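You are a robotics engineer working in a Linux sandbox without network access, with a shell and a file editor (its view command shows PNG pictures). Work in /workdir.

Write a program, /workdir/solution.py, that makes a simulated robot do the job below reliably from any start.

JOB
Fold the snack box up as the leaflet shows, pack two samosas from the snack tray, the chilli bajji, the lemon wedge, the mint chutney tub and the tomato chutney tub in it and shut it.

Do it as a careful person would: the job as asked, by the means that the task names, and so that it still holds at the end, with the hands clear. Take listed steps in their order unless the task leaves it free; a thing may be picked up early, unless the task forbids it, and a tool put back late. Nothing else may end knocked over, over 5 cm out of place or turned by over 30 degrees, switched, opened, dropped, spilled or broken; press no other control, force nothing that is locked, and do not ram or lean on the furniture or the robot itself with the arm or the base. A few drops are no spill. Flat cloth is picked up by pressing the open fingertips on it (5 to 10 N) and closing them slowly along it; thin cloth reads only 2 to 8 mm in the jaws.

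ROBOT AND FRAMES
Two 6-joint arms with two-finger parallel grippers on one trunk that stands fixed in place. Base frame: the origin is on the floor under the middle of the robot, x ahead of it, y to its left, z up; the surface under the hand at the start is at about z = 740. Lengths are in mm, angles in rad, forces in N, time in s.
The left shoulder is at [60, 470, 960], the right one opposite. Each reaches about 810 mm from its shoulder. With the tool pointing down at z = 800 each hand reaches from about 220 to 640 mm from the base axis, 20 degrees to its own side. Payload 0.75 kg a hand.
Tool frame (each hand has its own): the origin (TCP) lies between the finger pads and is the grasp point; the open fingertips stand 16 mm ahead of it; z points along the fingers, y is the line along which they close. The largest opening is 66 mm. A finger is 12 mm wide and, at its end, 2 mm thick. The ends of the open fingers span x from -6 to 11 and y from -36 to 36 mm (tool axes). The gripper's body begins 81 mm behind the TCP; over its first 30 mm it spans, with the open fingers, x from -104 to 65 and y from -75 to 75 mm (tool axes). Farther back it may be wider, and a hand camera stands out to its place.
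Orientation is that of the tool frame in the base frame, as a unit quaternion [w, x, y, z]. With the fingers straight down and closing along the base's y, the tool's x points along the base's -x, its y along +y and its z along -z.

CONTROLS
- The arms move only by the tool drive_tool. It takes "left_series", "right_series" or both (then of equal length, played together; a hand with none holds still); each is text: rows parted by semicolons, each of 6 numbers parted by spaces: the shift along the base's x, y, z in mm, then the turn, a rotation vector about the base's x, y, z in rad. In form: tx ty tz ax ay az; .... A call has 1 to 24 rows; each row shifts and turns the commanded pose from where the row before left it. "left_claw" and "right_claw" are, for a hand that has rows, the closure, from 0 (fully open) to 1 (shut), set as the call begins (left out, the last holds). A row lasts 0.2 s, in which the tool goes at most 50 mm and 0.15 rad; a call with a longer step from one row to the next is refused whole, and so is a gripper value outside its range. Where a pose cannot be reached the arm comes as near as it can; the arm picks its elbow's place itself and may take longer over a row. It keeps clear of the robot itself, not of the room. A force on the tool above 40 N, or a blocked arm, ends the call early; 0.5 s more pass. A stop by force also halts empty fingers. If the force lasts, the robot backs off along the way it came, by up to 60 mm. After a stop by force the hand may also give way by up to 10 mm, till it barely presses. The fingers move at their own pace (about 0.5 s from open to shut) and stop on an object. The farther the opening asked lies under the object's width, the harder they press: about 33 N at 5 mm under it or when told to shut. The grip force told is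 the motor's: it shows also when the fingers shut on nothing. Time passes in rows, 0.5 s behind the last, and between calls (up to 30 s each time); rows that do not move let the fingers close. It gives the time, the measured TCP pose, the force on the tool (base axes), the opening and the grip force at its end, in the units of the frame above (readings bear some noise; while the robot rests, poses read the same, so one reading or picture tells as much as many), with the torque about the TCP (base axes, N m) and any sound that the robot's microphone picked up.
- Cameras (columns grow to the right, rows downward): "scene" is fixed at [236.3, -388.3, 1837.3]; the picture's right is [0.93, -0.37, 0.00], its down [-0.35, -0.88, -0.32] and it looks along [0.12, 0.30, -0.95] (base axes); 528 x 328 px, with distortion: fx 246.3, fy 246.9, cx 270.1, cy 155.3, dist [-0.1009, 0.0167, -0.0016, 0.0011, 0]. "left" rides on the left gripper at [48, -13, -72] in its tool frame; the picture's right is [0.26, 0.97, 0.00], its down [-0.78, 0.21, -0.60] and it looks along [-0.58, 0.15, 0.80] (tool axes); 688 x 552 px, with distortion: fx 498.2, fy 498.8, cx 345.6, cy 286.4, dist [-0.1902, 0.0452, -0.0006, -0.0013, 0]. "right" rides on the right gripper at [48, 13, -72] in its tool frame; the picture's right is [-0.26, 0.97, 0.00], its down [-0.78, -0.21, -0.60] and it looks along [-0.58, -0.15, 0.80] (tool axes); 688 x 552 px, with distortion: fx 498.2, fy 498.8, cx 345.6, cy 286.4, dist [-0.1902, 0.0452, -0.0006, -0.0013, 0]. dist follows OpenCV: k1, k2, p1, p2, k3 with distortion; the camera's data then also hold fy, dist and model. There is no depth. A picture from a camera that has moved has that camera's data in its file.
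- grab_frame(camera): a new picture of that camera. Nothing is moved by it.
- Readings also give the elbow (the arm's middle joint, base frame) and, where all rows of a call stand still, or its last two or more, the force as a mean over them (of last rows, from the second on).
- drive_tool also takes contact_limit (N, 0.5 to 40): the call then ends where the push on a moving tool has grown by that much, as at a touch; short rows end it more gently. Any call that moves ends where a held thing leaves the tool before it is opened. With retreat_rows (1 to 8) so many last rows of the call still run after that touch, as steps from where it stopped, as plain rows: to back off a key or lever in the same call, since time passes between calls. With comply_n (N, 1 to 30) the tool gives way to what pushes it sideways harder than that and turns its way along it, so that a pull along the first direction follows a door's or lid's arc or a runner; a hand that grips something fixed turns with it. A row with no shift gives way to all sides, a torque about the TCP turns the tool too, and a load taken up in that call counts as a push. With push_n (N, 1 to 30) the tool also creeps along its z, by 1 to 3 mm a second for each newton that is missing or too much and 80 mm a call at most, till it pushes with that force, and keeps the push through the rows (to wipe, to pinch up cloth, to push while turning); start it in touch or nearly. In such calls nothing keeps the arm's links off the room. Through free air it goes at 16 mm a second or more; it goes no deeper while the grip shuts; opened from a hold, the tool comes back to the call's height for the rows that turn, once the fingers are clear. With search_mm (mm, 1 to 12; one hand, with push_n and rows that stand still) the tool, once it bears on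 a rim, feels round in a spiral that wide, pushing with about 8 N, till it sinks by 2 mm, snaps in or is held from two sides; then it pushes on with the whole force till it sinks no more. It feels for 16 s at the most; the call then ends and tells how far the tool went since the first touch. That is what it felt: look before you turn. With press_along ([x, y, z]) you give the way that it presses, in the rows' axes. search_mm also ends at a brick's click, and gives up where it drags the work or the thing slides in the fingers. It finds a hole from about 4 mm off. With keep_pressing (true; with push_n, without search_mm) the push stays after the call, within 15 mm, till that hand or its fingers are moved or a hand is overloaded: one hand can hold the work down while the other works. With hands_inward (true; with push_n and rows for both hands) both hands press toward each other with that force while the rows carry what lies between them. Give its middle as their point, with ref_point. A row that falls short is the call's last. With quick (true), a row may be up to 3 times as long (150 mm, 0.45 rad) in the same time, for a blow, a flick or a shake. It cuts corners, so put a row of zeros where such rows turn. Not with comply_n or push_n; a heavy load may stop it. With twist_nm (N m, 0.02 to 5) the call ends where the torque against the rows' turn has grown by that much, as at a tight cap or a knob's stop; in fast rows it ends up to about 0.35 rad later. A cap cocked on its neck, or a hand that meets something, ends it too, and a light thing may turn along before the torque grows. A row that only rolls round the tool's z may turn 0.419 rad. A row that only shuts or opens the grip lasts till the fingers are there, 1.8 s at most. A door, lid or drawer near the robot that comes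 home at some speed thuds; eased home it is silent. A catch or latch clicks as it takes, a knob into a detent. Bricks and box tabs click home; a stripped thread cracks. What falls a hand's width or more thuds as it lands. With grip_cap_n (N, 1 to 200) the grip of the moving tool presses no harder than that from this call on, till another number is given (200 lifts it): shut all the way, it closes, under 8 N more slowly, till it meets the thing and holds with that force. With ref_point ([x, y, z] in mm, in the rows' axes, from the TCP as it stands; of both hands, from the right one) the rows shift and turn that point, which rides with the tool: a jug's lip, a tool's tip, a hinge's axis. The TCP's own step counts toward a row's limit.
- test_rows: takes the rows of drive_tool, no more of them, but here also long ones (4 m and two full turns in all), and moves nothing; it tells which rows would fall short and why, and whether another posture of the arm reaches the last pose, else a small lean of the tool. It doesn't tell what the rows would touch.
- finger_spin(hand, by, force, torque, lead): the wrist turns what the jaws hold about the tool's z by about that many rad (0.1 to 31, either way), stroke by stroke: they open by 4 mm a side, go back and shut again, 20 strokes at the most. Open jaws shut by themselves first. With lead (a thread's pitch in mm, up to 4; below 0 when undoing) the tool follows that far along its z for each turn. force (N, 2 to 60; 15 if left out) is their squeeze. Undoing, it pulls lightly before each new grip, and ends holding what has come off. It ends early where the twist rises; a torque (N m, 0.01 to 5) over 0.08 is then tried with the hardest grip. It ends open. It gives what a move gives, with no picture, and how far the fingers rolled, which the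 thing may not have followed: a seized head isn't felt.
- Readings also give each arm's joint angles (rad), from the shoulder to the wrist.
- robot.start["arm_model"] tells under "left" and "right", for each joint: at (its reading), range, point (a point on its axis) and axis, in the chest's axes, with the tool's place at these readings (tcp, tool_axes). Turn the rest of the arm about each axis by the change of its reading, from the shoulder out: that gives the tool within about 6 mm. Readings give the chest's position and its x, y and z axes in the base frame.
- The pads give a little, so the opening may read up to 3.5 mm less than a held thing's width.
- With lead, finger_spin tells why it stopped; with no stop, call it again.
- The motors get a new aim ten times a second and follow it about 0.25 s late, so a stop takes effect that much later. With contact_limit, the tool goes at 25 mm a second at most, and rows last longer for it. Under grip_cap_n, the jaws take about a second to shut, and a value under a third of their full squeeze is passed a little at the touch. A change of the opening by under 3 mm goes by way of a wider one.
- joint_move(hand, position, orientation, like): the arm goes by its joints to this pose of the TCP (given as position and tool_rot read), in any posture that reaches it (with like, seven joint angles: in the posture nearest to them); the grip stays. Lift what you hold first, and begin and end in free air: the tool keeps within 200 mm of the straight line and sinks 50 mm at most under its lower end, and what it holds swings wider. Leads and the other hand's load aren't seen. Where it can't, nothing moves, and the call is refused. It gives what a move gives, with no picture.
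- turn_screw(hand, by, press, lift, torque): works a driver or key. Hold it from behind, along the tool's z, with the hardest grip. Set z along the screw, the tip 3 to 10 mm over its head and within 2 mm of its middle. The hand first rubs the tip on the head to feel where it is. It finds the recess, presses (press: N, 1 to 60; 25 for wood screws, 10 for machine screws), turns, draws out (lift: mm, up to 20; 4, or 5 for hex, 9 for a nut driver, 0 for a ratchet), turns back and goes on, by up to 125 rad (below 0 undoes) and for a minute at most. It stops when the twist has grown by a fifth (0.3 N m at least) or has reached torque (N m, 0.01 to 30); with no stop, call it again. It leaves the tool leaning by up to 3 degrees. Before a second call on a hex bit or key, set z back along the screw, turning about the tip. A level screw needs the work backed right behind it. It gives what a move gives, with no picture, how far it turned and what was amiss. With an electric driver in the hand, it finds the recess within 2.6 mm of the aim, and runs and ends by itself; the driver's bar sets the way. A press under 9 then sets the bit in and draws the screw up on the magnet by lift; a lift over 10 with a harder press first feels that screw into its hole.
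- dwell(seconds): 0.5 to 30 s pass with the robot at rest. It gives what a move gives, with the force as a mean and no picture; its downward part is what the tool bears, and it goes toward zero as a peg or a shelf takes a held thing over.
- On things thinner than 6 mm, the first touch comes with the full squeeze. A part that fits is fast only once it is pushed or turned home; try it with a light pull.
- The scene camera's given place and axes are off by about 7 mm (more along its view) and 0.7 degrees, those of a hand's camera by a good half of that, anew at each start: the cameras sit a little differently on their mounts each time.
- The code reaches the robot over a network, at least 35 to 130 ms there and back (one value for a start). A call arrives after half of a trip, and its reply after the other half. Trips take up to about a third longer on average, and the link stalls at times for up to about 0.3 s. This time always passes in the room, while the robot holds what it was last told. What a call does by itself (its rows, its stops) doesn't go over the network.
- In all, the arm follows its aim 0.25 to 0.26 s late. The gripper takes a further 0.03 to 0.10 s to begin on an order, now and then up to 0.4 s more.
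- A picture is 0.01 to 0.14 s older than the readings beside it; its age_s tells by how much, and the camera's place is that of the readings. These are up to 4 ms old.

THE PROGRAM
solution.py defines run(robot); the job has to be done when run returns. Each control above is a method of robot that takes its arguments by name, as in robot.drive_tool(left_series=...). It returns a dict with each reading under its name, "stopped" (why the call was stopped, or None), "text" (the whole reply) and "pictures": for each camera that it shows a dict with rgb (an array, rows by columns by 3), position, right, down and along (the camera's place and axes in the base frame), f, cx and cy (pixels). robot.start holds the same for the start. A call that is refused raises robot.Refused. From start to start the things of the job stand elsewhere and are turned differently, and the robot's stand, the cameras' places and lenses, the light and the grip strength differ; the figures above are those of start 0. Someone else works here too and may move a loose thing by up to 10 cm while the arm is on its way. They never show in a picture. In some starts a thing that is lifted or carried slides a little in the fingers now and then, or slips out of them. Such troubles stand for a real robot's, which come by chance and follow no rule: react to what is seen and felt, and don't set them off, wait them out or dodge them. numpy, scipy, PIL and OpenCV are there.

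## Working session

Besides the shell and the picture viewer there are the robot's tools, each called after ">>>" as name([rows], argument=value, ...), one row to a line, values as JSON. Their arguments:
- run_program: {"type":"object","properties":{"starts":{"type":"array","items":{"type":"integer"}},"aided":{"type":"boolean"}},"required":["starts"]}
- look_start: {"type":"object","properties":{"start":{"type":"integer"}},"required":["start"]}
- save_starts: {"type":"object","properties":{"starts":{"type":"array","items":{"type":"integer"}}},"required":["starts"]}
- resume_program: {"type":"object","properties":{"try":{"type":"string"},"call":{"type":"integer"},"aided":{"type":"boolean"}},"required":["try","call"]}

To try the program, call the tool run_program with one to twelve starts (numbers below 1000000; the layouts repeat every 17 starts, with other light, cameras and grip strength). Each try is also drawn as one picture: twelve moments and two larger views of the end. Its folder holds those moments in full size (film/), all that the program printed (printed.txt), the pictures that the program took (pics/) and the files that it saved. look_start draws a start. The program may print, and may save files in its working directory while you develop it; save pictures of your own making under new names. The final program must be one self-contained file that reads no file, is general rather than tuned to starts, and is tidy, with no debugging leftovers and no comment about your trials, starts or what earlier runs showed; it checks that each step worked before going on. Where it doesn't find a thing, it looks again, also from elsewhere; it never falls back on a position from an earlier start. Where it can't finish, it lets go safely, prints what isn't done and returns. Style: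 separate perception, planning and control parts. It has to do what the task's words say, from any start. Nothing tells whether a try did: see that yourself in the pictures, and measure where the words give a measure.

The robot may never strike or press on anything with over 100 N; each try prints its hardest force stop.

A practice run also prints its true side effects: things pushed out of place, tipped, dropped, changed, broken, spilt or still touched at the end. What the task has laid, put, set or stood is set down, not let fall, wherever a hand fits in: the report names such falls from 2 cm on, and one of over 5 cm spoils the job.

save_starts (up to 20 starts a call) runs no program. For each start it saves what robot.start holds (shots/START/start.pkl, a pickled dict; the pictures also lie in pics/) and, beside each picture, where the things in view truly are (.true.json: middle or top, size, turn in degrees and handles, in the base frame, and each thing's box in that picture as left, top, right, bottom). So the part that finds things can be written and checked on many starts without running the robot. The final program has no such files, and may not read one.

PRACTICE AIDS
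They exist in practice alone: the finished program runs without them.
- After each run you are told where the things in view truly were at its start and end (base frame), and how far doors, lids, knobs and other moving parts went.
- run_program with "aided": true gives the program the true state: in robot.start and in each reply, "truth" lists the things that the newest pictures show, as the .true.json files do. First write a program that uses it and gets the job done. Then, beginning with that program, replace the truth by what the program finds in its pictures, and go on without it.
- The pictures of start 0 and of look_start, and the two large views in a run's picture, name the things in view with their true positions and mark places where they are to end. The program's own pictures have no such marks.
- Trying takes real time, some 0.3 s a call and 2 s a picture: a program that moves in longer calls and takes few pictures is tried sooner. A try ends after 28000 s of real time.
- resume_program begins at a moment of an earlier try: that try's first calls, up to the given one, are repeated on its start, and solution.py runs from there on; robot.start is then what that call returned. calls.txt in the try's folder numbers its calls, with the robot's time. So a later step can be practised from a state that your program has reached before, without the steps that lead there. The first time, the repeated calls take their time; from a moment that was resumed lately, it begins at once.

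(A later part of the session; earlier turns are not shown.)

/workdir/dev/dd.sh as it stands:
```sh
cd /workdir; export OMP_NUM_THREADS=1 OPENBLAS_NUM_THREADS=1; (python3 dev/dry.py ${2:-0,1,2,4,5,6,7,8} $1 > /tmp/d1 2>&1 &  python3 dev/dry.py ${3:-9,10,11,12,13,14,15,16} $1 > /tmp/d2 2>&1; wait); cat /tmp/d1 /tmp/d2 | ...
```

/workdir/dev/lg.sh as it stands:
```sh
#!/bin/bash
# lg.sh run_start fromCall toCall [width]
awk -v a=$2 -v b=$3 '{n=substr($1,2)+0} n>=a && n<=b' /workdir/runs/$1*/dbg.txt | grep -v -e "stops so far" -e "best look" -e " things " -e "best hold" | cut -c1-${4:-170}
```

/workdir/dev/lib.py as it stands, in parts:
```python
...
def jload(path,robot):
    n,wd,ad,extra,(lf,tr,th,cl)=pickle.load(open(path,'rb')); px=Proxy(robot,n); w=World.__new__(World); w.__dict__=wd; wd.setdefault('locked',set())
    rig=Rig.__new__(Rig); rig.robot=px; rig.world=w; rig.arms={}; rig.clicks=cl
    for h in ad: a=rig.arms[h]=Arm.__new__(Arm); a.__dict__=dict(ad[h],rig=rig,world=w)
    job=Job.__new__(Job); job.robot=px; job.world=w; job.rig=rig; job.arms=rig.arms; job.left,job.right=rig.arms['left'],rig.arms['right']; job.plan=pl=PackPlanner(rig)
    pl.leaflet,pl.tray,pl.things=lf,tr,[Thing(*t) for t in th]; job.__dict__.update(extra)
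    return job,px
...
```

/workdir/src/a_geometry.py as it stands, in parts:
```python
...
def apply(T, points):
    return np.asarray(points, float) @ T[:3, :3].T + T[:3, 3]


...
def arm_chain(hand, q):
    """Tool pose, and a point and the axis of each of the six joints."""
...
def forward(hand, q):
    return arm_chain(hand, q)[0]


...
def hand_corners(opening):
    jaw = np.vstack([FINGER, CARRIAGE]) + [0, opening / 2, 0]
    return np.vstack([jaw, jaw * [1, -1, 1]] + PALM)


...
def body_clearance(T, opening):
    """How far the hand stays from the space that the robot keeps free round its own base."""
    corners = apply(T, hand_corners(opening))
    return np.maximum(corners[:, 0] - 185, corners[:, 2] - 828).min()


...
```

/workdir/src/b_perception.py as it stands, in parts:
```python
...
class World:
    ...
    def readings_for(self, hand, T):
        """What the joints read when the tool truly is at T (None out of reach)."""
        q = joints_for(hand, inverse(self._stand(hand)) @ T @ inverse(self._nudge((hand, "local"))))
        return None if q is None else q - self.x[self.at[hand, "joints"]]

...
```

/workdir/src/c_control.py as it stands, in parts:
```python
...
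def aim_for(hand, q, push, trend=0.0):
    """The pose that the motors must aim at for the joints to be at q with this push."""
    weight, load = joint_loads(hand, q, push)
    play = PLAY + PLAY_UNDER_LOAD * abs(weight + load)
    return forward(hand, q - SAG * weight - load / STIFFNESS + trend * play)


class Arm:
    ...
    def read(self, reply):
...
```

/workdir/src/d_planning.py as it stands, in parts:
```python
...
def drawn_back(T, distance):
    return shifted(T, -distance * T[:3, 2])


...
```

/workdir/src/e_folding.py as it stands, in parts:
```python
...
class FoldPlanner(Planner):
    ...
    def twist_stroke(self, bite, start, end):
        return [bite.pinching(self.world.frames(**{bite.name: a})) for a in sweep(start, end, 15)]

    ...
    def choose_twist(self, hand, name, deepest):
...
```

```bash
cd /workdir; sed -n 140,403p src/a_geometry.py
```

```text
    pitched = rolled @ rot_y(q[4])
    R = pitched @ rot_z(s * q[5])
    top = shoulder(hand)
    elbow = top + upper @ UPPER_ARM
    wrist = elbow + fore[:, 2] * FOREARM
    points = np.array([top, top, elbow, wrist, wrist, wrist])
    axes = np.array([s * EZ, waist[:, 1], waist[:, 1], s * fore[:, 2], rolled[:, 1],
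                     s * pitched[:, 2]])
    return frame(R, wrist + R[:, 2] * WRIST_TO_TCP), points, axes


def forward(hand, q):
    return arm_chain(hand, q)[0]


def joints_for(hand, T):
    """Joint angles for a tool pose (elbow up, wrist not flipped), or None out of reach."""
    s = SIDE[hand]
    wrist = T[:3, 3] - WRIST_TO_TCP * T[:3, 2] - shoulder(hand)
    heading, out = np.arctan2(wrist[1], wrist[0]), np.hypot(wrist[0], wrist[1])
    upper, skew = np.linalg.norm(UPPER_ARM), np.arctan2(UPPER_ARM[0], UPPER_ARM[2])
    c = (wrist @ wrist - upper ** 2 - FOREARM ** 2) / (2 * upper * FOREARM)
    if abs(c) > 1:
        return None
    bend = np.arccos(c)
    lift = np.arctan2(out, wrist[2]) - np.arctan2(FOREARM * np.sin(bend), upper + FOREARM * c)
    M = (rot_z(heading) @ rot_y(lift + bend)).T @ T[:3, :3]
    return vec(s * heading, lift - skew, bend + skew, s * np.arctan2(M[1, 2], M[0, 2]),
               np.arccos(np.clip(M[2, 2], -1, 1)), s * np.arctan2(M[2, 1], -M[2, 0]))


# ---- hands ---------------------------------------------------------------------------

def block(x, y, z):
    return np.array([(a, b, c) for a in x for b in y for c in z], float)


FINGER = vec((8.7, 0, 16), (8.7, 2, 16), (-1, 0, 16), (-1, 2, 16), (17, 4, -24), (17, 19.5, -24),
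             (-21, 5.5, -40), (-21, 26, -40), (-30, 8, -62), (15, 30, -48))
CARRIAGE = block((-25, 25), (6, 32), (-72, -46))
PALM = [block((-19, 19), (-75, 75), (-95, -72)), block((-37, 31), (-40, 40), (-95, -72)),
        block((-65, 20), (-22, 22), (-135, -95)), block((-116, -65), (-24, 24), (-135, -93)),
        block((20, 65), (-24, 24), (-92, -66)), block((-32, 32), (-32, 32), (-225, -130))]
HULLS = [np.unique(ConvexHull(piece).equations.round(6), axis=0) for piece in [FINGER, CARRIAGE] + PALM]
Q_LOW = vec(-3.0, -1.75, 0.14, -2.9, 0.25, -3.0)
Q_HIGH = vec(3.0, 1.17, 3.0, 2.9, 2.1, 3.0)


def hand_corners(opening):
    jaw = np.vstack([FINGER, CARRIAGE]) + [0, opening / 2, 0]
    return np.vstack([jaw, jaw * [1, -1, 1]] + PALM)


def hand_distances(T, opening, points):
    """Least distances, a little short near corners and 40 at most, to the fingers and to the rest."""
    local = apply(inverse(T), points)
    local = local[(abs(local - [-25, 0, -105]) < [131, 115, 161]).all(1)]
    jaw = np.c_[local[:, 0], abs(local[:, 1]) - opening / 2, local[:, 2]]
    gaps = [(hull[:, :3] @ (jaw if i < 2 else local).T + hull[:, 3:]).max(0).min(initial=40.0)
            for i, hull in enumerate(HULLS)]
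    return gaps[0], min(gaps[1:])


def body_clearance(T, opening):
    """How far the hand stays from the space that the robot keeps free round its own base."""
    corners = apply(T, hand_corners(opening))
    return np.maximum(corners[:, 0] - 185, corners[:, 2] - 828).min()


# ---- cameras -------------------------------------------------------------------------

class Lens:
    def __init__(self, picture):
        self.focal = vec(picture["f"], picture.get("fy", picture["f"]))
        self.centre = vec(picture["cx"], picture["cy"])
        self.dist = np.asarray(picture.get("dist", np.zeros(5)), float)
        self.size = vec(*picture["rgb"].shape[1::-1])
        self.field = np.linalg.norm(self.rays([[0, 0], self.size])[:, :2], axis=1).max()

    def pixels(self, Q):
        """Pixels of points given in the camera's frame."""
        depth = np.maximum(Q[..., 2], 1e-3)
        x, y = Q[..., 0] / depth, Q[..., 1] / depth
        k1, k2, p1, p2, k3 = self.dist
        r2 = np.minimum(x * x + y * y, 2.5)
        scale = 1 + r2 * (k1 + r2 * (k2 + r2 * k3))
        u = x * scale + 2 * p1 * x * y + p2 * (r2 + 2 * x * x)
        v = y * scale + 2 * p2 * x * y + p1 * (r2 + 2 * y * y)
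        return np.stack([u, v], -1) * self.focal + self.centre

    def rays(self, pixels):
        K = np.array([[self.focal[0], 0, self.centre[0]], [0, self.focal[1], self.centre[1]],
                      [0, 0, 1]])
        flat = cv2.undistortPointsIter(np.asarray(pixels, float).reshape(-1, 1, 2), K, self.dist,
                                       None, None, (cv2.TERM_CRITERIA_COUNT, 15, 0))[:, 0]
        return np.c_[flat, np.ones(len(flat))]

    def shows(self, Q, margin=4):
        uv = self.pixels(Q)
        return ((Q[..., 2] > 10) & (np.hypot(Q[..., 0], Q[..., 1]) < self.field * Q[..., 2])
                & (uv > margin).all(-1) & (uv < self.size - 1 - margin).all(-1))


def given_camera_pose(picture):
    u, _, v = np.linalg.svd(np.array([picture["right"], picture["down"], picture["along"]]).T)
    return frame(u @ v, picture["position"])


# ---- the box -------------------------------------------------------------------------
# Box frame: origin on the table under the middle of the floor panel, x toward the front
# (the double wall), z up.  A name ending in + or - is the panel on that side in y.

CARD = 2.9
HALF = 96.6                     # from the middle of the floor to its creases
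WALL = 48.2


class Panel:
    """A flat piece of the blank; its outline begins and ends at its crease."""

    def __init__(self, parent, outline, creased=()):
        self.parent = parent
        self.outline = np.array(outline, float)
        self.creased = creased          # outline segments that carry another panel
        a, b = self.outline[0], self.outline[-1]
        self.pivot = np.r_[(a + b) / 2, CARD / 2]
        along = np.r_[unit(b - a), 0]
        out = np.cross(EZ, along)
        self.out = out * np.sign(out[:2] @ (self.outline.mean(0) - a))
        self.axis = np.cross(self.out, EZ)


def _both_halves(half):
    return list(half) + [(x, -y) for x, y in reversed(half)]


def _blank():
    panels = {
        "floor": Panel(None, _both_halves([(-HALF, HALF), (HALF, HALF)]), (0, 1, 2)),
        "front": Panel("floor", _both_halves([(HALF, HALF), (144.6, HALF)]), (1,)),
        "top": Panel("front", _both_halves([(144.6, 94), (151.5, 94)]), (1,)),
        "inner": Panel("top", _both_halves([(151.5, 94), (195.4, 91.1), (195.4, 69),
                                            (198.3, 67.5), (198.3, 36.5), (195.4, 35)])),
        "back": Panel("floor", _both_halves([(-HALF, HALF), (-144.8, HALF)]), (1,)),
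        "lid": Panel("back", _both_halves([(-144.8, 92.1), (-327.9, 92.1)]), (0, 1, 2)),
        "flap": Panel("lid", _both_halves([(-327.9, 87), (-366.9, 75.4)])),
    }
    for sign, s in (("+", 1), ("-", -1)):
        def mirrored(points):
            return [(x, s * y) for x, y in points]
        panels["side" + sign] = Panel("floor", mirrored(
            [(93.3, HALF), (93.3, 144.9), (-93.3, 144.9), (-93.3, HALF)]), (0, 2))
        panels["front ear" + sign] = Panel("side" + sign, mirrored(
            [(93.3, 98.5), (151.2, 98.5), (151.2, 133), (131.3, 142.9), (93.3, 142.9)]))
        panels["back ear" + sign] = Panel("side" + sign, mirrored(
            [(-93.3, 99), (-150.3, 99), (-150.3, 132.8), (-130, 142.9), (-93.3, 142.9)]))
        panels["wing" + sign] = Panel("lid", mirrored(
            [(-151.5, 92.1), (-153.2, 98.2), (-158.8, 107.3), (-168, 116), (-180, 123.6),
             (-195.3, 132), (-305.7, 132), (-321.1, 92.1)]))
    return panels


PANELS = _blank()
CREASES = [name for name in PANELS if name != "floor"]
SLOTS = [np.array([(85.7, 34 * s), (90.2, 34 * s), (90.2, 70 * s), (85.7, 70 * s)])
         for s in (1, -1)]


def panel_frames(base, angles):
    """For each panel, the transform from its flat place in the box frame to where it is."""
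    frames = {"floor": base}
    for name in CREASES:
        panel = PANELS[name]
        frames[name] = frames[panel.parent] @ turned_about(panel.pivot,
                                                           panel.axis * angles.get(name, 0.0))
    return frames


def side_wall(sign):
    return "side+" if sign > 0 else "side-"


def lineage(name):
    return [] if name == "floor" else [name] + lineage(PANELS[name].parent)


def inside_polygon(points, polygon):
    a, b = polygon, np.roll(polygon, -1, 0)
    x, y = points[:, :1], points[:, 1:2]
    rise = np.where(b[:, 1] == a[:, 1], 1e-9, b[:, 1] - a[:, 1])
    cross = a[:, 0] + (y - a[:, 1]) * (b[:, 0] - a[:, 0]) / rise
    return (((a[:, 1] > y) != (b[:, 1] > y)) & (x < cross)).sum(1) % 2 == 1


def ray_hits(frames, origin, directions):
    """Distances, in units of each direction, to every panel (inf where it is missed)."""
    hits = np.full((len(frames), len(directions)), np.inf)
    for i, (name, T) in enumerate(frames.items()):
        start = apply(inverse(T), origin)
        d = directions @ T[:3, :3]
        face = CARD if start[2] > CARD / 2 else 0.0
        t = (face - start[2]) / np.where(abs(d[:, 2]) < 1e-9, 1e-9, d[:, 2])
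        ok = (t > 0) & inside_polygon(start[:2] + d[:, :2] * t[:, None], PANELS[name].outline)
        hits[i, ok] = t[ok]
    return hits


# ---- the things to pack --------------------------------------------------------------
# A thing's frame has its origin under its middle; the jaws close on it along y.

def _ring(radius, z, count=24):
    turn = np.arange(count) * 2 * np.pi / count
    return np.c_[radius * np.cos(turn), radius * np.sin(turn), np.full(count, z)]


BALL = np.vstack([_ring(np.cos(a), np.sin(a), 16) for a in rad([-90, -60, -30, 0, 30, 60, 90])])


class Kind:
    """A convex shape, with where and how it is gripped."""

    def __init__(self, parts, ways, width, grip, low):
        points = np.vstack(parts)
        hull = ConvexHull(points)
        self.points = points[hull.vertices]
        shares = vec(*[(a, b, 8 - a - b) for a in range(9) for b in range(9 - a)]) / 8
        skin = (shares @ points[hull.simplices]).reshape(-1, 3)
        self.skin = skin[np.unique(skin // 8, axis=0, return_index=True)[1]]
        self.ways = ways                # in how many turns it looks the same (0: in all)
        self.width = width              # between the jaws
        self.grip = vec(0, *grip)       # the point midway between the jaws' contacts
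        self.low = low                  # how far above its foot the fingers end


SAMOSA, BAJJI, LEMON = "samosa", "chilli bajji", "lemon wedge"
MINT, TOMATO = "mint chutney tub", "tomato chutney tub"
TUB = Kind([_ring(21, 0), _ring(25, 25), _ring(25, 31)], 0, 50.0, (0, 22), 8.0)
KINDS = {
    SAMOSA: Kind([4.5 * BALL + corner for corner in
                  [*_ring(28, 4.5, 3) @ rot_z(np.pi / 2).T, vec(0, 0, 32.5)]], 3, 51.0, (7, 4.5), 0.0),
    BAJJI: Kind([BALL * [r, r, 0.9 * r] + [x, 0, 12.5] for x, r in
                 ((-37, 7), (-22, 12), (0, 14), (22, 12), (37, 7))], 2, 28.0, (0, 12), 2.5),
    LEMON: Kind([BALL[(BALL[:, 1:] > -1e-6).all(1)] * [28, 23, 23] - [0, 11.5, 0]], 1, 23.0, (0, 5), 0.0),
    MINT: TUB,
    TOMATO: TUB,
}
NUMBER = {SAMOSA: 2, BAJJI: 1, LEMON: 1, MINT: 1, TOMATO: 1}
TRAY = vec(270, 140, 12)
LEAFLET = vec(193, 420, 265)            # a tent of card: depth, width, height


class Thing:
    def __init__(self, name, pose, misfit=0.0, whole=1.0):
        self.name, self.kind, self.pose = name, KINDS[name], pose
        self.misfit, self.whole = misfit, whole

    def place(self):
        return self.pose[:3, 3]

    def cloud(self):
        return apply(self.pose, self.kind.skin)

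    def distance(self, other):
        return np.linalg.norm((self.place() - other.place())[:2])
```

```bash
cd /workdir; cat src/d_planning.py src/f_packing.py
```

```text
# ======================================================================================
# Planning
# ======================================================================================

TAPER = rad(5.6)                # the fingers' inner faces recede from the tips by this angle


def _panel_cloud(outline):
    rim = [np.linspace(a, b, int(np.linalg.norm(b - a) / 7) + 2)[:-1]
           for a, b in zip(outline, np.roll(outline, -1, 0))]
    low, high = outline.min(0), outline.max(0)
    grid = np.mgrid[low[0] + 7:high[0]:14, low[1] + 7:high[1]:14].reshape(2, -1).T
    flat = np.vstack(rim + [grid[inside_polygon(grid, outline)]])
    return np.c_[flat, np.full(len(flat), CARD / 2)]


PANEL_CLOUDS = {name: _panel_cloud(panel.outline) for name, panel in PANELS.items()}


def box_cloud(frames):
    return np.vstack([apply(T, PANEL_CLOUDS[name]) for name, T in frames.items()])


def tray_cloud(T):
    rim = _panel_cloud(block((-0.5, 0.5), (-0.5, 0.5), [0])[[0, 1, 3, 2], :2] * TRAY[:2])[:, :2]
    rim = rim[(abs(rim) > TRAY[:2] / 2 - 1).any(1)]
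    return apply(T, np.c_[rim, np.full(len(rim), TRAY[2])])


def leaflet_cloud(T):
    x, y = np.meshgrid(np.linspace(0, LEAFLET[0], 15), np.linspace(-0.5, 0.5, 15) * LEAFLET[1])
    z = LEAFLET[2] * (1 - abs(2 * x / LEAFLET[0] - 1))
    return apply(T, np.stack([x, y, z], -1).reshape(-1, 3))


def hand_cloud(T, opening):
    jaw = [piece + [0, opening / 2, 0] for piece in (FINGER, CARRIAGE)]
    pieces = jaw + [piece * [1, -1, 1] for piece in jaw] + PALM
    return apply(T, np.vstack([(piece[:, None] + piece[None])[np.triu_indices(len(piece))] / 2
                               for piece in pieces]))


def hands_cloud(poses, opening):
    return np.vstack([hand_cloud(T, opening) for T in poses])


def leaning(heading, lean=0.0, roll=0.0):
    """Tool axes with the fingers leaning from straight down toward a heading."""
    return rot_z(heading) @ rot_y(np.pi - lean) @ rot_z(roll)


def placed(point, R, own=TIP):
    """The pose that puts a point of the tool at a point in the room."""
    return frame(R, point - R @ own)


def drawn_back(T, distance):
    return shifted(T, -distance * T[:3, 2])


def crease_frame(frames, name, along=0.0):
    """A frame on a panel's crease: x along it, y out along the panel, z the way it folds."""
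    panel = PANELS[name]
    return frames[name] @ frame(np.array([panel.axis, panel.out, EZ]).T,
                                panel.pivot + panel.axis * along)


def width_of(name, along):
    """How far a panel reaches from a point on its crease."""
    panel = PANELS[name]
    out = np.arange(0.1, 200, 0.2)
    line = panel.pivot + panel.axis * along + out[:, None] * panel.out
    return out[inside_polygon(line[:, :2], panel.outline)].max()


def kept_angle(deepest):
    """The angle that a crease springs back to after a fold this deep was held a while."""
    return max(0.0, min(deepest - rad(17), 0.63 * deepest - rad(5)))


def crease_moment(angle, kept):
    """The moment, in N mm, that a long crease takes on the way up from where it rests."""
    most = np.interp(angle, rad([17, 36, 60, 90]), [520, 380, 240, 170])
    return most * np.clip((angle - kept) / (rad(17) + 0.55 * kept), 0, 1)


class Bite:
    """A way to have a flap between the jaws.

    The leading finger's tip bears on the flap near its crease and the trailing finger on its
    free edge, so that turning the hand bends the crease without pushing the box away.
    """

    def __init__(self, name, along, lead, slant, flip, gap=8.0, sway=np.eye(3)):
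        self.name, self.along, self.lead, self.slant, self.flip = name, along, lead, slant, flip
        self.sway = sway                # a small lean of the hand that a pinch at the tips allows
        self.width, self.gap = width_of(name, along), gap
        self.opening = ((self.width - gap) * np.sin(lead - TAPER) + CARD * np.cos(lead))

    def crease(self, frames):
        return crease_frame(frames, self.name, self.along)

    def axes(self, lead, slant=None):
        across = vec(0, -np.sin(lead), np.cos(lead))
        return (rot(across * (self.slant if slant is None else slant))
                @ oriented(-vec(0, np.cos(lead), np.sin(lead)), across * self.flip))

    def trailing_tip(self, opening):
        return TIP - [0, self.flip * opening / 2, 0]

    def holding(self, frames, opening=None, clear=0.0):
        """The pose with the flap in the jaws; if they are wider, the trailing finger stays."""
        R = self.axes(self.lead)
        tip = vec(0, self.gap, CARD / 2) - self.flip * R[:, 1] * (self.opening + clear)
        return self.crease(frames) @ placed(tip, R, self.trailing_tip(opening or self.opening))

    def pinching(self, frames):
        """The pose with the flap between the shut jaws."""
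        crease = self.crease(frames)
        return placed(apply(crease, [0, self.gap, 0]), self.sway @ crease[:3, :3] @ self.axes(0.0))

    def pushing(self, frames, lead, overlap, clear=0.0):
        """The pose in which the open jaws' trailing finger bears on the flap from outside."""
        slope = max(0.0, lead - TAPER)
        R = self.axes(lead)
        tip = vec(0, self.width - overlap * np.cos(slope), -CARD / 2 - overlap * np.sin(slope))
        return self.crease(frames) @ placed(tip - self.flip * R[:, 1] * clear, R,
                                            self.trailing_tip(OPEN))


def closest(cloud, points):
    return cKDTree(cloud).query(points)[0].min(initial=np.inf)


def best(choices, room, enough, what):
    """Of (cost, choice) pairs, the choice that has most room, up to enough, for its cost."""
    top, chosen = 0.0, None
    for cost, choice in sorted(choices, key=lambda pair: pair[0]):
        if enough / (1 + cost) <= top:
            break
        score = min(room(choice), enough) / (1 + cost)
        if score > top:
            top, chosen = score, choice
            note = score * (1 + cost), cost  # trace
    if chosen is None:
        raise Trouble("found no way to " + what)
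    trace("best", what, "room %.0f cost %.2f" % note)
    return chosen


class Planner:
    """Judges poses and finds ways between them."""

    def __init__(self, rig):
        self.rig, self.world = rig, rig.world
        self.leaflet = self.tray = None
        self.things = []                            # the food and the tubs

    def fixtures(self, but=()):
        """Points on all that stands on the table besides the box."""
        clouds = [thing.cloud() for thing in self.things if thing not in but]
        clouds += [] if self.leaflet is None else [leaflet_cloud(self.leaflet)]
        clouds += [] if self.tray is None else [tray_cloud(self.tray)]
        return np.vstack([NOTHING] + clouds)

    def standing_card(self, above=10.0):
        card = box_cloud(self.world.frames())
        return card[card[:, 2] > TABLE_Z + above]

    def other_arm(self, hand):
        arm = self.rig.arms[OTHER[hand]]
        _, joints, _ = arm_chain(arm.hand, arm.goal)
        forearm = np.linspace(joints[2], joints[3], 8)[:, None] + 35 * np.vstack([np.eye(3), -np.eye(3)])
        return np.vstack([hand_cloud(arm.target(), arm.opening), forearm.reshape(-1, 3)])

    def everything(self, hand, but=()):
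        return np.vstack([box_cloud(self.world.frames()), self.fixtures(but), self.other_arm(hand)])

    def box_way(self, *values):
        """A vector given in the box's axes."""
        return self.world.box()[:3, :3] @ values

    def room(self, hand, poses, opening, avoid=NOTHING, touch=NOTHING):
        """The least room, in mm, along these poses: to the joints' limits and to things.

        The whole hand has to keep off the points in avoid, all but the fingers off those in touch.
        """
        least, before = 60.0, None
        for T in poses:
            q = self.world.readings_for(hand, T)
            if q is None or (before is not None and abs(q - before).max() > 1.6):
                return -100.0
            before = q
            least = min(least, 120 * np.minimum(q - Q_LOW, Q_HIGH - q).min(),
                        2 * body_clearance(forward(hand, q), opening),
                        apply(T, np.vstack(PALM))[:, 2].min() - TABLE_Z)
            if least < -10:
                break
            least = min(least, *hand_distances(T, opening, avoid), 2 * hand_distances(T, opening, touch)[1])
        return least

    # ---- ways through free air -------------------------------------------------------

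    def _raised(self, hand, T, height):
        inward = unit((shoulder(hand) - T[:3, 3]) * [1, 1, 0])
        for share in (0, 0.4, 0.8, 1.3):
            q = self.world.readings_for(hand, shifted(T, height * (EZ + share * inward)))
            if q is not None and (q > Q_LOW).all() and (q < Q_HIGH).all():
                return q
        return None

    def _exits(self, hand, T):
        """Ways out from a pose, back along the fingers and up: their lengths and stations."""
        yield 0, []
        for back, height in ((0, 50), (0, 110), (70, 0), (0, 180), (70, 130), (0, 260)):
            stations = [self._raised(hand, drawn_back(T, back), h) for h in sorted({0, height})
                        if h or back]
            if all(q is not None for q in stations):
                yield back + height, stations

    def route(self, arm, T, opening):
        """Joint stations that take the hand to a pose through free air."""
        hand, points = arm.hand, self.everything(arm.hand)
        end = self.world.readings_for(hand, T)
        if end is None:
            raise Trouble("a pose is out of the %s arm's reach" % hand)

        def clearance(q):
            pose = self.world.tool(hand, q)
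            return min(min(*hand_distances(pose, w, points),
                           apply(pose, hand_corners(w))[:, 2].min() - TABLE_Z,
                           3 * body_clearance(forward(hand, q), w)) for w in {arm.opening, opening})

        def spare(stations, to_beat):
            path = np.vstack([np.linspace(a, b, int(abs(b - a).max() / 0.06) + 2)[1:]
                              for a, b in zip([arm.goal] + stations, stations)])
            off = [abs(path - q).max(1) * 60 + gap - 2 for q, gap in ends]
            least = np.inf
            for q, a, b in zip(path, *off):
                least = min(least, clearance(q) - min(20, a, b))
                if least < to_beat:
                    break
            return least

        ends = [(q, clearance(q)) for q in (arm.goal, end)]
        top = (-np.inf, None)
        for (_, out), (_, back) in sorted(product(self._exits(hand, arm.target()), self._exits(hand, T)),
                                          key=lambda pair: pair[0][0] + pair[1][0]):
            stations = out + back[::-1] + [end]
            top = max(top, (spare(stations, top[0]), stations), key=lambda pair: pair[0])
            if top[0] >= 0:
                break
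        if top[0] < -14:
            raise Trouble("found no free way for the %s hand" % hand)
        return top[1]

    # ---- looking and holding ---------------------------------------------------------

    def view(self, hand, point, bearing, height):
        """A pose, fingers about down, from which the camera sees a point toward a bearing."""
        mount, points = self.world.mount(hand), self.everything(hand)

        def choices():
            for turn, lean, higher in product(rad([0, 15, -15, 30, -30, 50, -50]),
                                              rad([0, 15, -15, 30]), (0, 60)):
                R = leaning(bearing + turn + SIDE[hand] * 0.26, lean)
                sight = R @ mount[:3, :3] @ unit([0, -0.15, 1])
                eye = point + sight * (height + higher) / sight[2]
                yield abs(turn) + abs(lean) + higher / 100, placed(eye, R, mount[:3, 3])

        return best(choices(), lambda T: self.room(hand, [T], OPEN, points) - 10, 15, "look at the work")

    def press(self, hand, spots, avoid=NOTHING, move=np.eye(4), height=CARD):
        """A pose with the shut fingers on one of some spots of the card, which may then move."""
        avoid = np.vstack([avoid, self.fixtures(), self.standing_card(height + 7), self.other_arm(hand)])

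        def choices():
            for rank, spot in enumerate(spots):
                point = apply(self.world.box(), np.r_[spot, height + 1])
                for turn, lean, roll in product(rad([0, 25, -25, 45, -45]), rad([15, 23, 31, 39]),
                                                rad(range(-135, 181, 45))):
                    yield (0.13 * rank + 0.45 * lean + 0.045 * abs(roll) + 0.02 * abs(turn),
                           placed(point, leaning(bearing_of(hand, point) + turn, lean, roll)))

        return best(choices(), lambda T: self.room(hand, [T, move @ T], 0, avoid) - 4, 20,
                    "hold the box down")

    def wall_pinch(self, hand, places, depth, avoid=NOTHING, move=np.eye(4)):
        """Poses that pinch the near wall at one of some places: as it stands, and held upright."""
        sign, frames = self.near(), self.world.frames()
        stances = frames, self.world.frames(**{side_wall(sign): rad(92)})
        card, fixed = box_cloud(frames), np.vstack([self.fixtures(), self.other_arm(hand)])
        walls = box_cloud({name: T for name, T in frames.items() if name not in ("floor", side_wall(sign))})
        walls = walls[walls[:, 2] > TABLE_Z + 12]

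        def choices():
            for (rank, x), slant, flip in product(enumerate(places), rad(range(-40, 41, 10)), (1, -1)):
                bite = Bite(side_wall(sign), x * sign, 0.0, slant, flip, depth)
                yield 0.12 * rank + 0.4 * slant ** 2, [bite.pinching(frames) for frames in stances]

        def room(poses):
            first, held = poses
            way_in = [drawn_back(first, 45), first]
            return min(self.room(hand, way_in, 20, fixed, card),
                       2.5 * min(min(hand_distances(T, 20, walls)) for T in way_in),
                       self.room(hand, [held, drawn_back(held, 45), move @ held], 10, np.vstack([fixed, avoid])))

        return best(choices(), room, 26, "take hold of the box")

    def near(self):
        """The sign of the box's side that faces the robot."""
        return 1 if self.world.box()[1, 0] > 0 else -1


# Where each thing goes on the box's floor: x, y, and the direction in which the jaws close.
SLOTS_IN_BOX = [(SAMOSA, 45, -34, 90), (SAMOSA, 45, 34, 90), (BAJJI, -5, -29, 0), (LEMON, -5, 54, 0),
                (MINT, -56, -35, 90), (TOMATO, -56, 35, 90)]
FLOOR_LOW, FLOOR_HIGH = vec(-88, -87), vec(78, 87)      # what the ears, wings and flap leave free


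class Grasp:
    """A hand's pose on a thing, and the frame on the thing's foot whose y the jaws close along."""

    def __init__(self, thing, turn, lean, tilt, flip):
        kind = thing.kind
        self.thing, self.opening = thing, min(OPEN, kind.width + 16)
        self.foot = thing.pose @ frame(rot_z(turn)) @ frame(p=kind.grip * [1, 1, 0])
        T = self.foot @ placed(kind.grip * EZ, rot(EX * tilt) @ rot_y(lean) @ oriented(-EZ, flip * EY))
        tips = FINGER[:4] + [0, self.opening / 2, 0]
        lowest = apply(T, np.vstack([tips, tips * [1, -1, 1]]))[:, 2].min()
        self.pose = drawn_back(T, (lowest - self.foot[2, 3] - kind.low) / T[2, 2])

    def eyeing(self):
        """A pose on the way down from which the camera sees the thing between the fingers."""
        return self.pose @ frame(p=(40, 0, -110))

    def move_to(self, foot):
        return foot @ inverse(self.foot)


class PackPlanner(FoldPlanner):
    """How to pick things up, carry them and set them down."""

    def on_free_table(self, point):
        behind, aside, _ = apply(inverse(self.leaflet), point)
        return 190 < point[0] < 900 and abs(point[1]) < 750 and (behind < 0 or abs(aside) > LEAFLET[1] / 2)

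    def floor_margin(self, cloud):
        flat = apply(inverse(self.world.box()), cloud)[:, :2]
        return np.minimum(flat - FLOOR_LOW, FLOOR_HIGH - flat).min()

    def in_box(self, thing):
        return self.floor_margin(thing.cloud()) > -6

    def slots(self, x, y, closing):
        """Places on the box's floor, with costs that grow away from the one meant."""
        steps = (0, 5, -5, 12, -12, 25, -25, 50, -50, 90, -90)
        for dx, dy, turn, half in product(steps, steps, (0, 20, -20, 45, -45, 90), (0, 180)):
            if abs(x + dx) < 70 and abs(y + dy) < 70:
                yield (np.hypot(dx, dy) / 20 + abs(turn) / 25,
                       self.world.box() @ frame(rot_z(rad(closing - 90 + turn + half)), (x + dx, y + dy, CARD)))

    def places_aside(self, thing, needed):
        """Places on the table near a thing, well off some points and the lane behind the box."""
        lane = np.mgrid[290:480:20, -440:0:20, :1].reshape(3, -1).T
        taken = cKDTree(np.vstack([needed, lane, self.fixtures([thing])])[:, :2])
        for dx, dy in product(range(-240, 241, 30), repeat=2):
            x, y = thing.place()[:2] + [dx, dy]
            if 320 < x < 560 and abs(y) < 580 and taken.query([x, y])[0] > 60:
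                yield from ((np.hypot(dx, dy) / 100, on_table(x, y, turn)) for turn in rad(range(0, 360, 60)))

    def _grasps(self, thing, like):
        ways = thing.kind.ways
        turns = np.arange(ways) * 2 * np.pi / ways if ways == 3 else [0.0] if ways else rad(range(0, 180, 30))
        for turn, lean, tilt, flip in product(turns, rad([0, 12, -12, 22, -22, 30, -30, 38, -38, 44, -44]),
                                              rad([0, 8, -8, 20, -20]), (1, -1)):
            grasp = Grasp(thing, turn, lean, tilt, flip)
            change = 0 if like is None else min(0.4, np.linalg.norm(step_between(like, grasp.pose)[1]))
            yield lean ** 2 * 2 + abs(tilt) * 6 + change, grasp

    def choose_grasp(self, hand, thing, places, like=None):
        """A grasp with room for the fingers, and the place (of some) to set the thing down with it."""
        avoid, own = np.vstack([self.fixtures([thing]), self.standing_card()]), thing.cloud()
        tree, grasps = cKDTree(avoid), list(self._grasps(thing, like))

        def room_for_thing(grasp, foot):
            cloud = apply(grasp.move_to(foot), own)
            least = self.floor_margin(cloud) + 4 if foot[2, 3] > TABLE_Z + 1 else 60
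            return least if least <= 0 else min(least, tree.query(cloud)[0].min())

        @cache
        def room_to_take(grasp):
            return 3 + self.room(hand, [grasp.eyeing(), drawn_back(grasp.pose, 30), grasp.pose,
                                        shifted(grasp.pose, 70 * EZ)], grasp.opening, avoid, own)

        def room(choice):
            grasp, (foot, least) = choice
            if room_to_take(grasp) <= 0:
                return 0
            T = grasp.move_to(foot) @ grasp.pose
            return min(least, room_to_take(grasp), 1 + self.room(
                hand, [T, shifted(T, 65 * EZ), drawn_back(T, 60)], thing.kind.width + 10, avoid))

        free = [(cost, (foot, room_for_thing(grasps[0][1], foot))) for cost, foot in places]
        free = sorted((one for one in free if one[1][1] > 2), key=lambda one: one[0])[:200]
        grasp, (foot, _) = best(((a + b, (grasp, place)) for a, grasp in grasps for b, place in free), room, 7,
                                "move the " + thing.name)
        return grasp, foot

    def carry_path(self, hand, grasp, foot):
        """Poses that take a held thing to a place, level and no higher than need be."""
        move = grasp.move_to(foot)
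        start, end = grasp.pose[:3, 3], (move @ grasp.pose)[:3, 3]
        avoid = self.everything(hand, [grasp.thing])
        tree, held = cKDTree(avoid), apply(inverse(grasp.pose), grasp.thing.cloud())
        across, length = np.cross(EZ, unit((end - start) * [1, 1, 0])), np.linalg.norm(end - start)

        def path(height, rise, aside, turn):
            return [frame(rot_z(turn * u) @ grasp.pose[:3, :3],
                          start + (end - start) * u + across * aside * np.sin(np.pi * u)
                          + min(height, 45 + rise * length * u, 72 + 0.9 * length * (1 - u)) * EZ)
                    for u in np.linspace(0, 1, 21)]

        def room(poses):
            if min(T[0, 3] for T in poses) < min(280, start[0], end[0]) - 1:
                return 0
            least = min(tree.query(apply(T, held))[0].min() for T in poses) - 8
            return least if least <= 0 else min(least, self.room(hand, poses, grasp.thing.kind.width, avoid))

        turns = yaw_of(move) - vec(0, 2 * np.pi * np.sign(yaw_of(move)))
        return best(((height / 70 + abs(aside) / 150 + abs(turn) / 3, path(height, rise, aside, turn))
                     for height, rise, aside, turn in
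                     product((45, 78, 110, 160, 220), (10, 1), (0, 80, -80, 150, -150), turns)),
                    room, 12, "carry the " + grasp.thing.name)
```

```bash
cd /workdir; cat dev/ed.py; cat dev/dry.py | head -80; cat dev/dg.sh; bash dev/lg.sh 060_start10 271 305 200
```

```text
def sub(path, old, new, n=1):
    path='/workdir/src/'+path if '/' not in path else path
    s=open(path).read(); assert s.count(old)>=1, (path, old[:60]); open(path,'w').write(s.replace(old,new) if n==0 else s.replace(old,new,n))
def between(path, a, b, new):
    "replace from a (inclusive) up to b (exclusive)"
    path='/workdir/src/'+path if '/' not in path else path
    s=open(path).read(); i=s.index(a); j=s.index(b,i+len(a)); open(path,'w').write(s[:i]+new+s[j:])
exec(open('/workdir/dev/lib.py').read())
import inspect
LEAF={0:(680,25,15),1:(650,115,-3),2:(630,-135,6),3:(620,-40,3),4:(660,-30,9),5:(635,-130,0),6:(610,110,3),7:(640,-100,-9),9:(650,-125,9),10:(640,-145,-15),14:(625,-220,-12),16:(615,-115,0)}
verbose='-v' in sys.argv; out=[]
def callers():
    f=sys._getframe(2); r=[]
    while f: r.append(f); f=f.f_back
    return r
def trace(tag,*a):
    if tag=='best':
        r,c=float(a[1].split()[1]),float(a[1].split()[3])
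        if verbose or r<6 or c>1: out.append('%s(%.0f,%.1f)'%(a[0][:22],r,c))
    if tag=='bring': out.append('BRING %s %.0f'%a)
    if tag=='TROUBLE': out.append('TROUBLE '+a[0])
def play(rig,*moves,**o):
    fr=callers(); names=[f.f_code.co_name for f in fr]; ln=[f.f_lineno for f in fr if f.f_code.co_name not in ('follow','grip')][:2]
    for m in moves:
        a=m.arm; Q=m.states[:,:6]
        if m.claw is not None:
            a.opening=m.claw
            if m.claw==0 and 'travel' not in names: a.opening=10.8 if 'inner_wall' in names else [f.f_locals['thing'].kind.width for f in fr if f.f_code.co_name=='move_thing'][0] if 'move_thing' in names else 1.8
        lim=np.minimum(Q-Q_LOW,Q_HIGH-Q).min(0); Ts=[a.world.tool(a.hand,q) for q in Q[::3]]; body=min(body_clearance(forward(a.hand,q),a.opening) for q in Q[::2]); low=min(apply(T,hand_corners(a.opening))[:,2].min() for T in Ts)-740
        oa=job.plan.other_arm(a.hand); near=min(min(hand_distances(T,a.opening,oa)) for T in Ts); fx=job.plan.fixtures(); fix=min(min(hand_distances(T,a.opening,fx)) for T in Ts) if 'move_thing' not in names else 99
        b=job.arms[OTHER[a.hand]]; ob=[n for n in moves if n.arm is b]; aimgap=99
        if np.linalg.norm(a.target()[:3,3]-b.target()[:3,3])<600:
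            for k in np.linspace(0,1,min(12,len(Q))):
                sa=m.states[int(k*(len(Q)-1))]; sb=ob[0].states[int(k*(len(ob[0].states)-1))] if ob else np.r_[b.goal,b.push]
                A,Bm=(aim_for(x.hand,s[:6],s[6:],-np.sign(joint_loads(x.hand,s[:6],s[6:])[1])) for x,s in ((a,sa),(b,sb))); ca,cb=hand_cloud(A,a.opening),hand_cloud(Bm,b.opening)
                fa,fb=(np.linspace(*arm_chain(x.hand,joints_for(x.hand,T))[1][2:4],15) if joints_for(x.hand,T) is not None else NOTHING+0 for x,T in ((a,A),(b,Bm)))
                aimgap=min(aimgap,*hand_distances(A,a.opening,cb),*hand_distances(Bm,b.opening,ca),closest(ca,fb)-47,closest(cb,fa)-47)
        bad=[t for t,c in (('AIM%.0f'%aimgap,aimgap<10),('LIMIT%d:%.2f'%(lim.argmin(),lim.min()),lim.min()<-0.02),('BODY%.0f'%body,body<3),('TABLE%.0f'%low,low<-2.5),('ARM%.0f'%near,near<4),('FIX%.0f'%fix,fix<4)) if c]
        if bad: out.append('!%s%s %s'%(a.hand[0],ln,' '.join(bad)))
        a.goal=a.q=Q[-1]; a.push=m.states[-1,6:]
def wait(rig,s): rig.clicks+=2*any(f.f_code.co_name=='pinch_and_ease' for f in callers())
class Fine:
    def fails(s): return False
def look(job,arm,states=({},)):
    for n,a in (states[0] if 'lid' in states[-1] and len(states)==2 and not states[0] else max(states,key=lambda s:sum(s.values()))).items(): job.world.assume(n,a,.01)
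    return Fine()
Rig.play=play; Rig.wait=wait; Arm.learn=lambda s:None; Arm.look=lambda s:None; Worker.look=look; Worker.note_things=lambda s,v,w=0:list(s.plan.things); World.see_box=lambda *a:None
class Dry: Refused=KeyError
ks=[int(a) for a in sys.argv[1].split(',')] if sys.argv[1]!='all' else range(17); last=int(sys.argv[2]) if len(sys.argv)>2 and sys.argv[2].isdigit() else 99
for k in ks:
    r=Dry(); r.start=pickle.load(open('/workdir/shots/%d/start.pkl'%k,'rb')); job=Job(r); t=things(k); pl=job.plan; b=t['snack box']; t0=time.time()
    job.world.put_box(on_table(*b['centre'][:2],rad(b['yaw']-90)),[1,1,.01]); x,y,a=LEAF.get(k,(630,0,0)); pl.leaflet=on_table(x,y,rad(a))
    for n,a in t.items():
        n=n.rstrip('2')
        if n in KINDS: pl.things.append(Thing(n,frame(rot_z(rad(a['yaw'])),(*a['centre'][:2],a['foot_top_z'][0]))@frame(p=(0,-7*(n==SAMOSA),0))))
    pl.tray=on_table(*t['snack tray']['centre'][:2],rad(t['snack tray']['yaw']+90)) if 'snack tray' in t else on_table(*np.mean([h.place()[:2] for h in pl.things if h.kind is not TUB],0),rad(t[BAJJI]['yaw']))
    for h,a in job.arms.items(): a.goal=a.q=job.world.readings_for(h,frame(leaning(0.0),(300,-400*SIDE[h],1060)))
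    line=''
    for i,(what,step) in list(enumerate(job.steps()))[2:last+1]:
        out.clear()
        try: step(); job.states=[{}]
        except Trouble as e: out.append('TROUBLE %s %s'%(e,[f.lineno for f in traceback.extract_tb(e.__traceback__) if 'g_job' in f.filename])); line+=' <%d> '%i+'; '.join(out); break
        if out: line+=' <%d> '%i+'; '.join(dict.fromkeys(out))
    print(k,'%.0fs'%(time.time()-t0),line,flush=True)
/workdir/dev/dd.sh "$@" 2>&1 | grep -o -e "^[0-9]* [0-9]*s" -e "![lr]\[[0-9, ]*\] [A-Z0-9 :.-]*" -e "TROUBLE[^;]*"  -e "Error.*" -e "BRING[^;<]*" | tr '\n' ' ' | sed 's/ \([0-9]* [0-9]*s\) /\n\1 /g'
[271] ==== STEP 10 fold the lid's wings and flap in wall 1072 cpu 17
[273] hold l [-20.   2.   4.] lag [-0.2 -2.  -0.4] ex [ -1.  -1. -27.] w 0.0 sq 23
[275] look r 71/74 at 368 19 85 err -3.1 2.5 0.2  | Rside=91
[275] best turn the wing room 4 cost 0.00
[276]    ! right hand out of reach, approached as far as the arm can: row 14 (row 14: the arm would meet the robot's body; short by 4.0 mm and 0.035 rad)
[278] TROUBLE an arm was held up (out of reach)
[283]    ! right hand out of reach, approached as far as the arm can: row 2 (row 2: the arm would meet the robot's body; short by 9.0 mm and 0.017 rad)
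[290] look l 85/113 at 369 21 85 err 0.2 2.1 0.1 bear+=90 wing+=65 | 
[293] look r 86/91 at 369 21 85 err -0.1 2.4 0.1 wing+=0 | 
[296] hold l [-19.   1.   4.] lag [-0.9 -0.8 -0. ] ex [  0.  -0. -26.] w 0.2 sq 21
[298] look r 87/90 at 369 21 85 err -0.5 2.5 0.2  | 
[298] best turn the wing room 4 cost 0.00
[299]    ! right hand out of reach, approached as far as the arm can: row 14 (row 14: the arm would meet the robot's body; short by 3.0 mm and 0.035 rad)
[301] TROUBLE an arm was held up (out of reach)
```

```bash
cd /workdir; cat > dev/q1.py <<'E'
exec(open('/workdir/dev/lib.py').read())
class R: start={}; Refused=KeyError
os.chdir('/tmp')
for k in (10,1,0,12):
    job,px=jload('/workdir/runs/060_start%d/s10.pkl'%k,R()); w=job.world; pl=job.plan
    print(k,w.x[:3],np.degrees(w.x[2]))
    b=pl.choose_twist('right','wing+',rad(140)); print(np.degrees(b.slant),b.flip)
    P=pl.twist_stroke(b,0,rad(140))
    for T in [drawn_back(P[0],35)]+P[::3]:
        q=w.readings_for('right',T); A=aim_for('right',q,np.zeros(3)); c=apply(A,hand_corners(28)); i=np.maximum(c[:,0]-185,c[:,2]-828).argmin()
        print(q.round(2).tolist(),T[:3,3],body_clearance(forward('right',q),28).round(),body_clearance(A,28).round(),c[i],arm_chain('right',q)[1][2:4].ravel())
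E
python dev/q1.py; sed -n 270,280p runs/060_start10/calls.txt | cut -c1-400
```

```text
10 [367.6  19.2   1.5] 85.39204326994377
55.0 -1
[1.42, -0.36, 2.95, -1.93, 0.67, 0.52] [ 194.4 -247.3  895.4] 44.0 46.0 [ 136.7 -332.8  874.2] [  52.7 -519.3 1261.9   75.6 -364.7 1005.8]
[1.28, -0.14, 2.9, -2.28, 0.72, 0.79] [ 216.2 -227.3  876.7] 26.0 29.0 [ 162.1 -312.9  857. ] [  65.3 -452.5 1265.4   98.  -345.   987.2]
[1.14, -0.26, 2.56, -0.68, 0.43, -0.32] [ 227.5 -211.1  896.5] 46.0 51.0 [ 231.1 -224.4  879.3] [  51.9 -487.8 1265.3  144.9 -284.  1065.8]
[0.84, -0.12, 2.25, 0.26, 0.77, -0.82] [ 253.1 -204.8  906.1] 67.0 74.0 [ 238.9 -201.5  901.6] [  76.7 -451.4 1264.9  245.7 -263.1 1103.7]
[0.55, 0.11, 2.07, 0.65, 1.12, -0.74] [ 279.6 -211.7  900.6] 79.0 86.0 [ 266.6 -195.   914.1] [ 138.2 -422.1 1251.9  349.  -293.1 1081.8]
1 [368.5  30.1   1.6] 90.96802816015541
75.0 1
[0.4, -0.31, 2.79, 1.65, 0.6, -0.86] [ 244.5 -260.4  901.1] 60.0 63.0 [ 216.3 -358.3  890.9] [  29.  -483.1 1264.1  199.1 -411.1 1027.7]
[0.52, -0.13, 2.75, 1.97, 0.57, -1.12] [ 253.1 -234.5  879.2] 37.0 40.0 [ 224.4 -332.4  868.3] [  77.9 -459.7 1265.2  207.9 -384.9 1005.4]
[0.62, -0.19, 2.58, 1.28, 0.41, 0.38] [ 260.  -222.4  893.3] 69.0 73.0 [ 248.5 -287.1  901.2] [  61.1 -469.2 1265.9  227.5 -350.1 1046.5]
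[0.56, -0.09, 2.38, 0.89, 0.64, 1.41] [ 277.7 -216.2  900.2] 83.0 87.0 [ 269.1 -362.5  914.9] [  87.2 -452.9 1264.3  278.2 -332.9 1066.4]
[0.44, 0.06, 2.24, 0.9, 0.89, 2.01] [ 296.9 -219.2  896.3] 84.0 87.0 [ 271.6 -361.7  915.4] [ 131.5 -436.6 1255.6  333.6 -342.  1055.1]
0 [384.9   6.2   1.6] 89.41003706131623
75.0 1
[0.3, -0.32, 2.78, 1.54, 0.65, -0.85] [ 253.  -279.4  902.8] 62.0 65.0 [ 223.8 -374.3  893. ] [  24.3 -481.2 1263.6  204.3 -424.7 1030.4]
[0.44, -0.15, 2.75, 1.85, 0.6, -1.1] [ 262.3 -253.9  880.7] 44.0 47.0 [ 232.3 -347.6  870.3] [  74.4 -463.3 1265.5  213.5 -398.4 1007.8]
[0.55, -0.21, 2.59, 1.22, 0.46, 0.35] [ 269.6 -241.9  894.8] 71.0 75.0 [ 256.4 -302.5  903.4] [  56.6 -472.1 1265.9  233.4 -363.4 1049.3]
[0.5, -0.11, 2.38, 0.86, 0.68, 1.37] [ 287.4 -236.2  901.7] 91.0 94.0 [ 278.7 -379.1  918. ] [  84.7 -456.4 1264.6  284.3 -346.9 1069.3]
[0.38, 0.06, 2.24, 0.87, 0.92, 1.98] [ 306.6 -239.7  897.8] 93.0 96.0 [ 280.9 -379.5  917.3] [ 131.2 -441.3 1256.2  339.9 -357.  1057.8]
12 [382.2  19.    1.6] 88.8528479289871
75.0 1
[0.45, -0.34, 2.8, 1.52, 0.59, -0.84] [ 247.5 -264.9  903.4] 46.0 51.0 [ 232.6 -258.8  878.7] [  20.7 -488.9 1262.8  191.4 -407.  1030.1]
[0.56, -0.16, 2.76, 1.87, 0.56, -1.13] [ 257.1 -239.5  881.3] 38.0 41.0 [ 217.1 -333.7  869.2] [  70.5 -463.4 1265.7  200.4 -381.7 1007.9]
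[0.65, -0.21, 2.59, 1.1, 0.43, 0.43] [ 264.5 -227.5  895.3] 55.0 58.0 [ 243.4 -219.9  876.2] [  57.6 -471.8 1265.9  221.3 -346.4 1048. ]
[0.58, -0.1, 2.39, 0.74, 0.67, 1.43] [ 282.3 -221.9  902.2] 71.0 75.0 [ 260.3 -211.2  890.6] [  84.  -454.2 1264.6  272.5 -329.4 1067.4]
[0.45, 0.05, 2.25, 0.78, 0.92, 2.01] [ 301.5 -225.7  898.3] 85.0 90.0 [ 272.1 -378.1  917.5] [ 127.3 -437.2 1256.6  327.8 -339.4 1056.1]
270 680.2 s grab_frame
271 685.6 s drive_tool
272 689.4 s drive_tool
273 692.8 s drive_tool
274 697.2 s drive_tool
275 697.3 s grab_frame
276 700.9 s drive_tool
277 701.6 s joint_move
278 702.4 s joint_move
279 705.4 s drive_tool
280 707.4 s drive_tool
```

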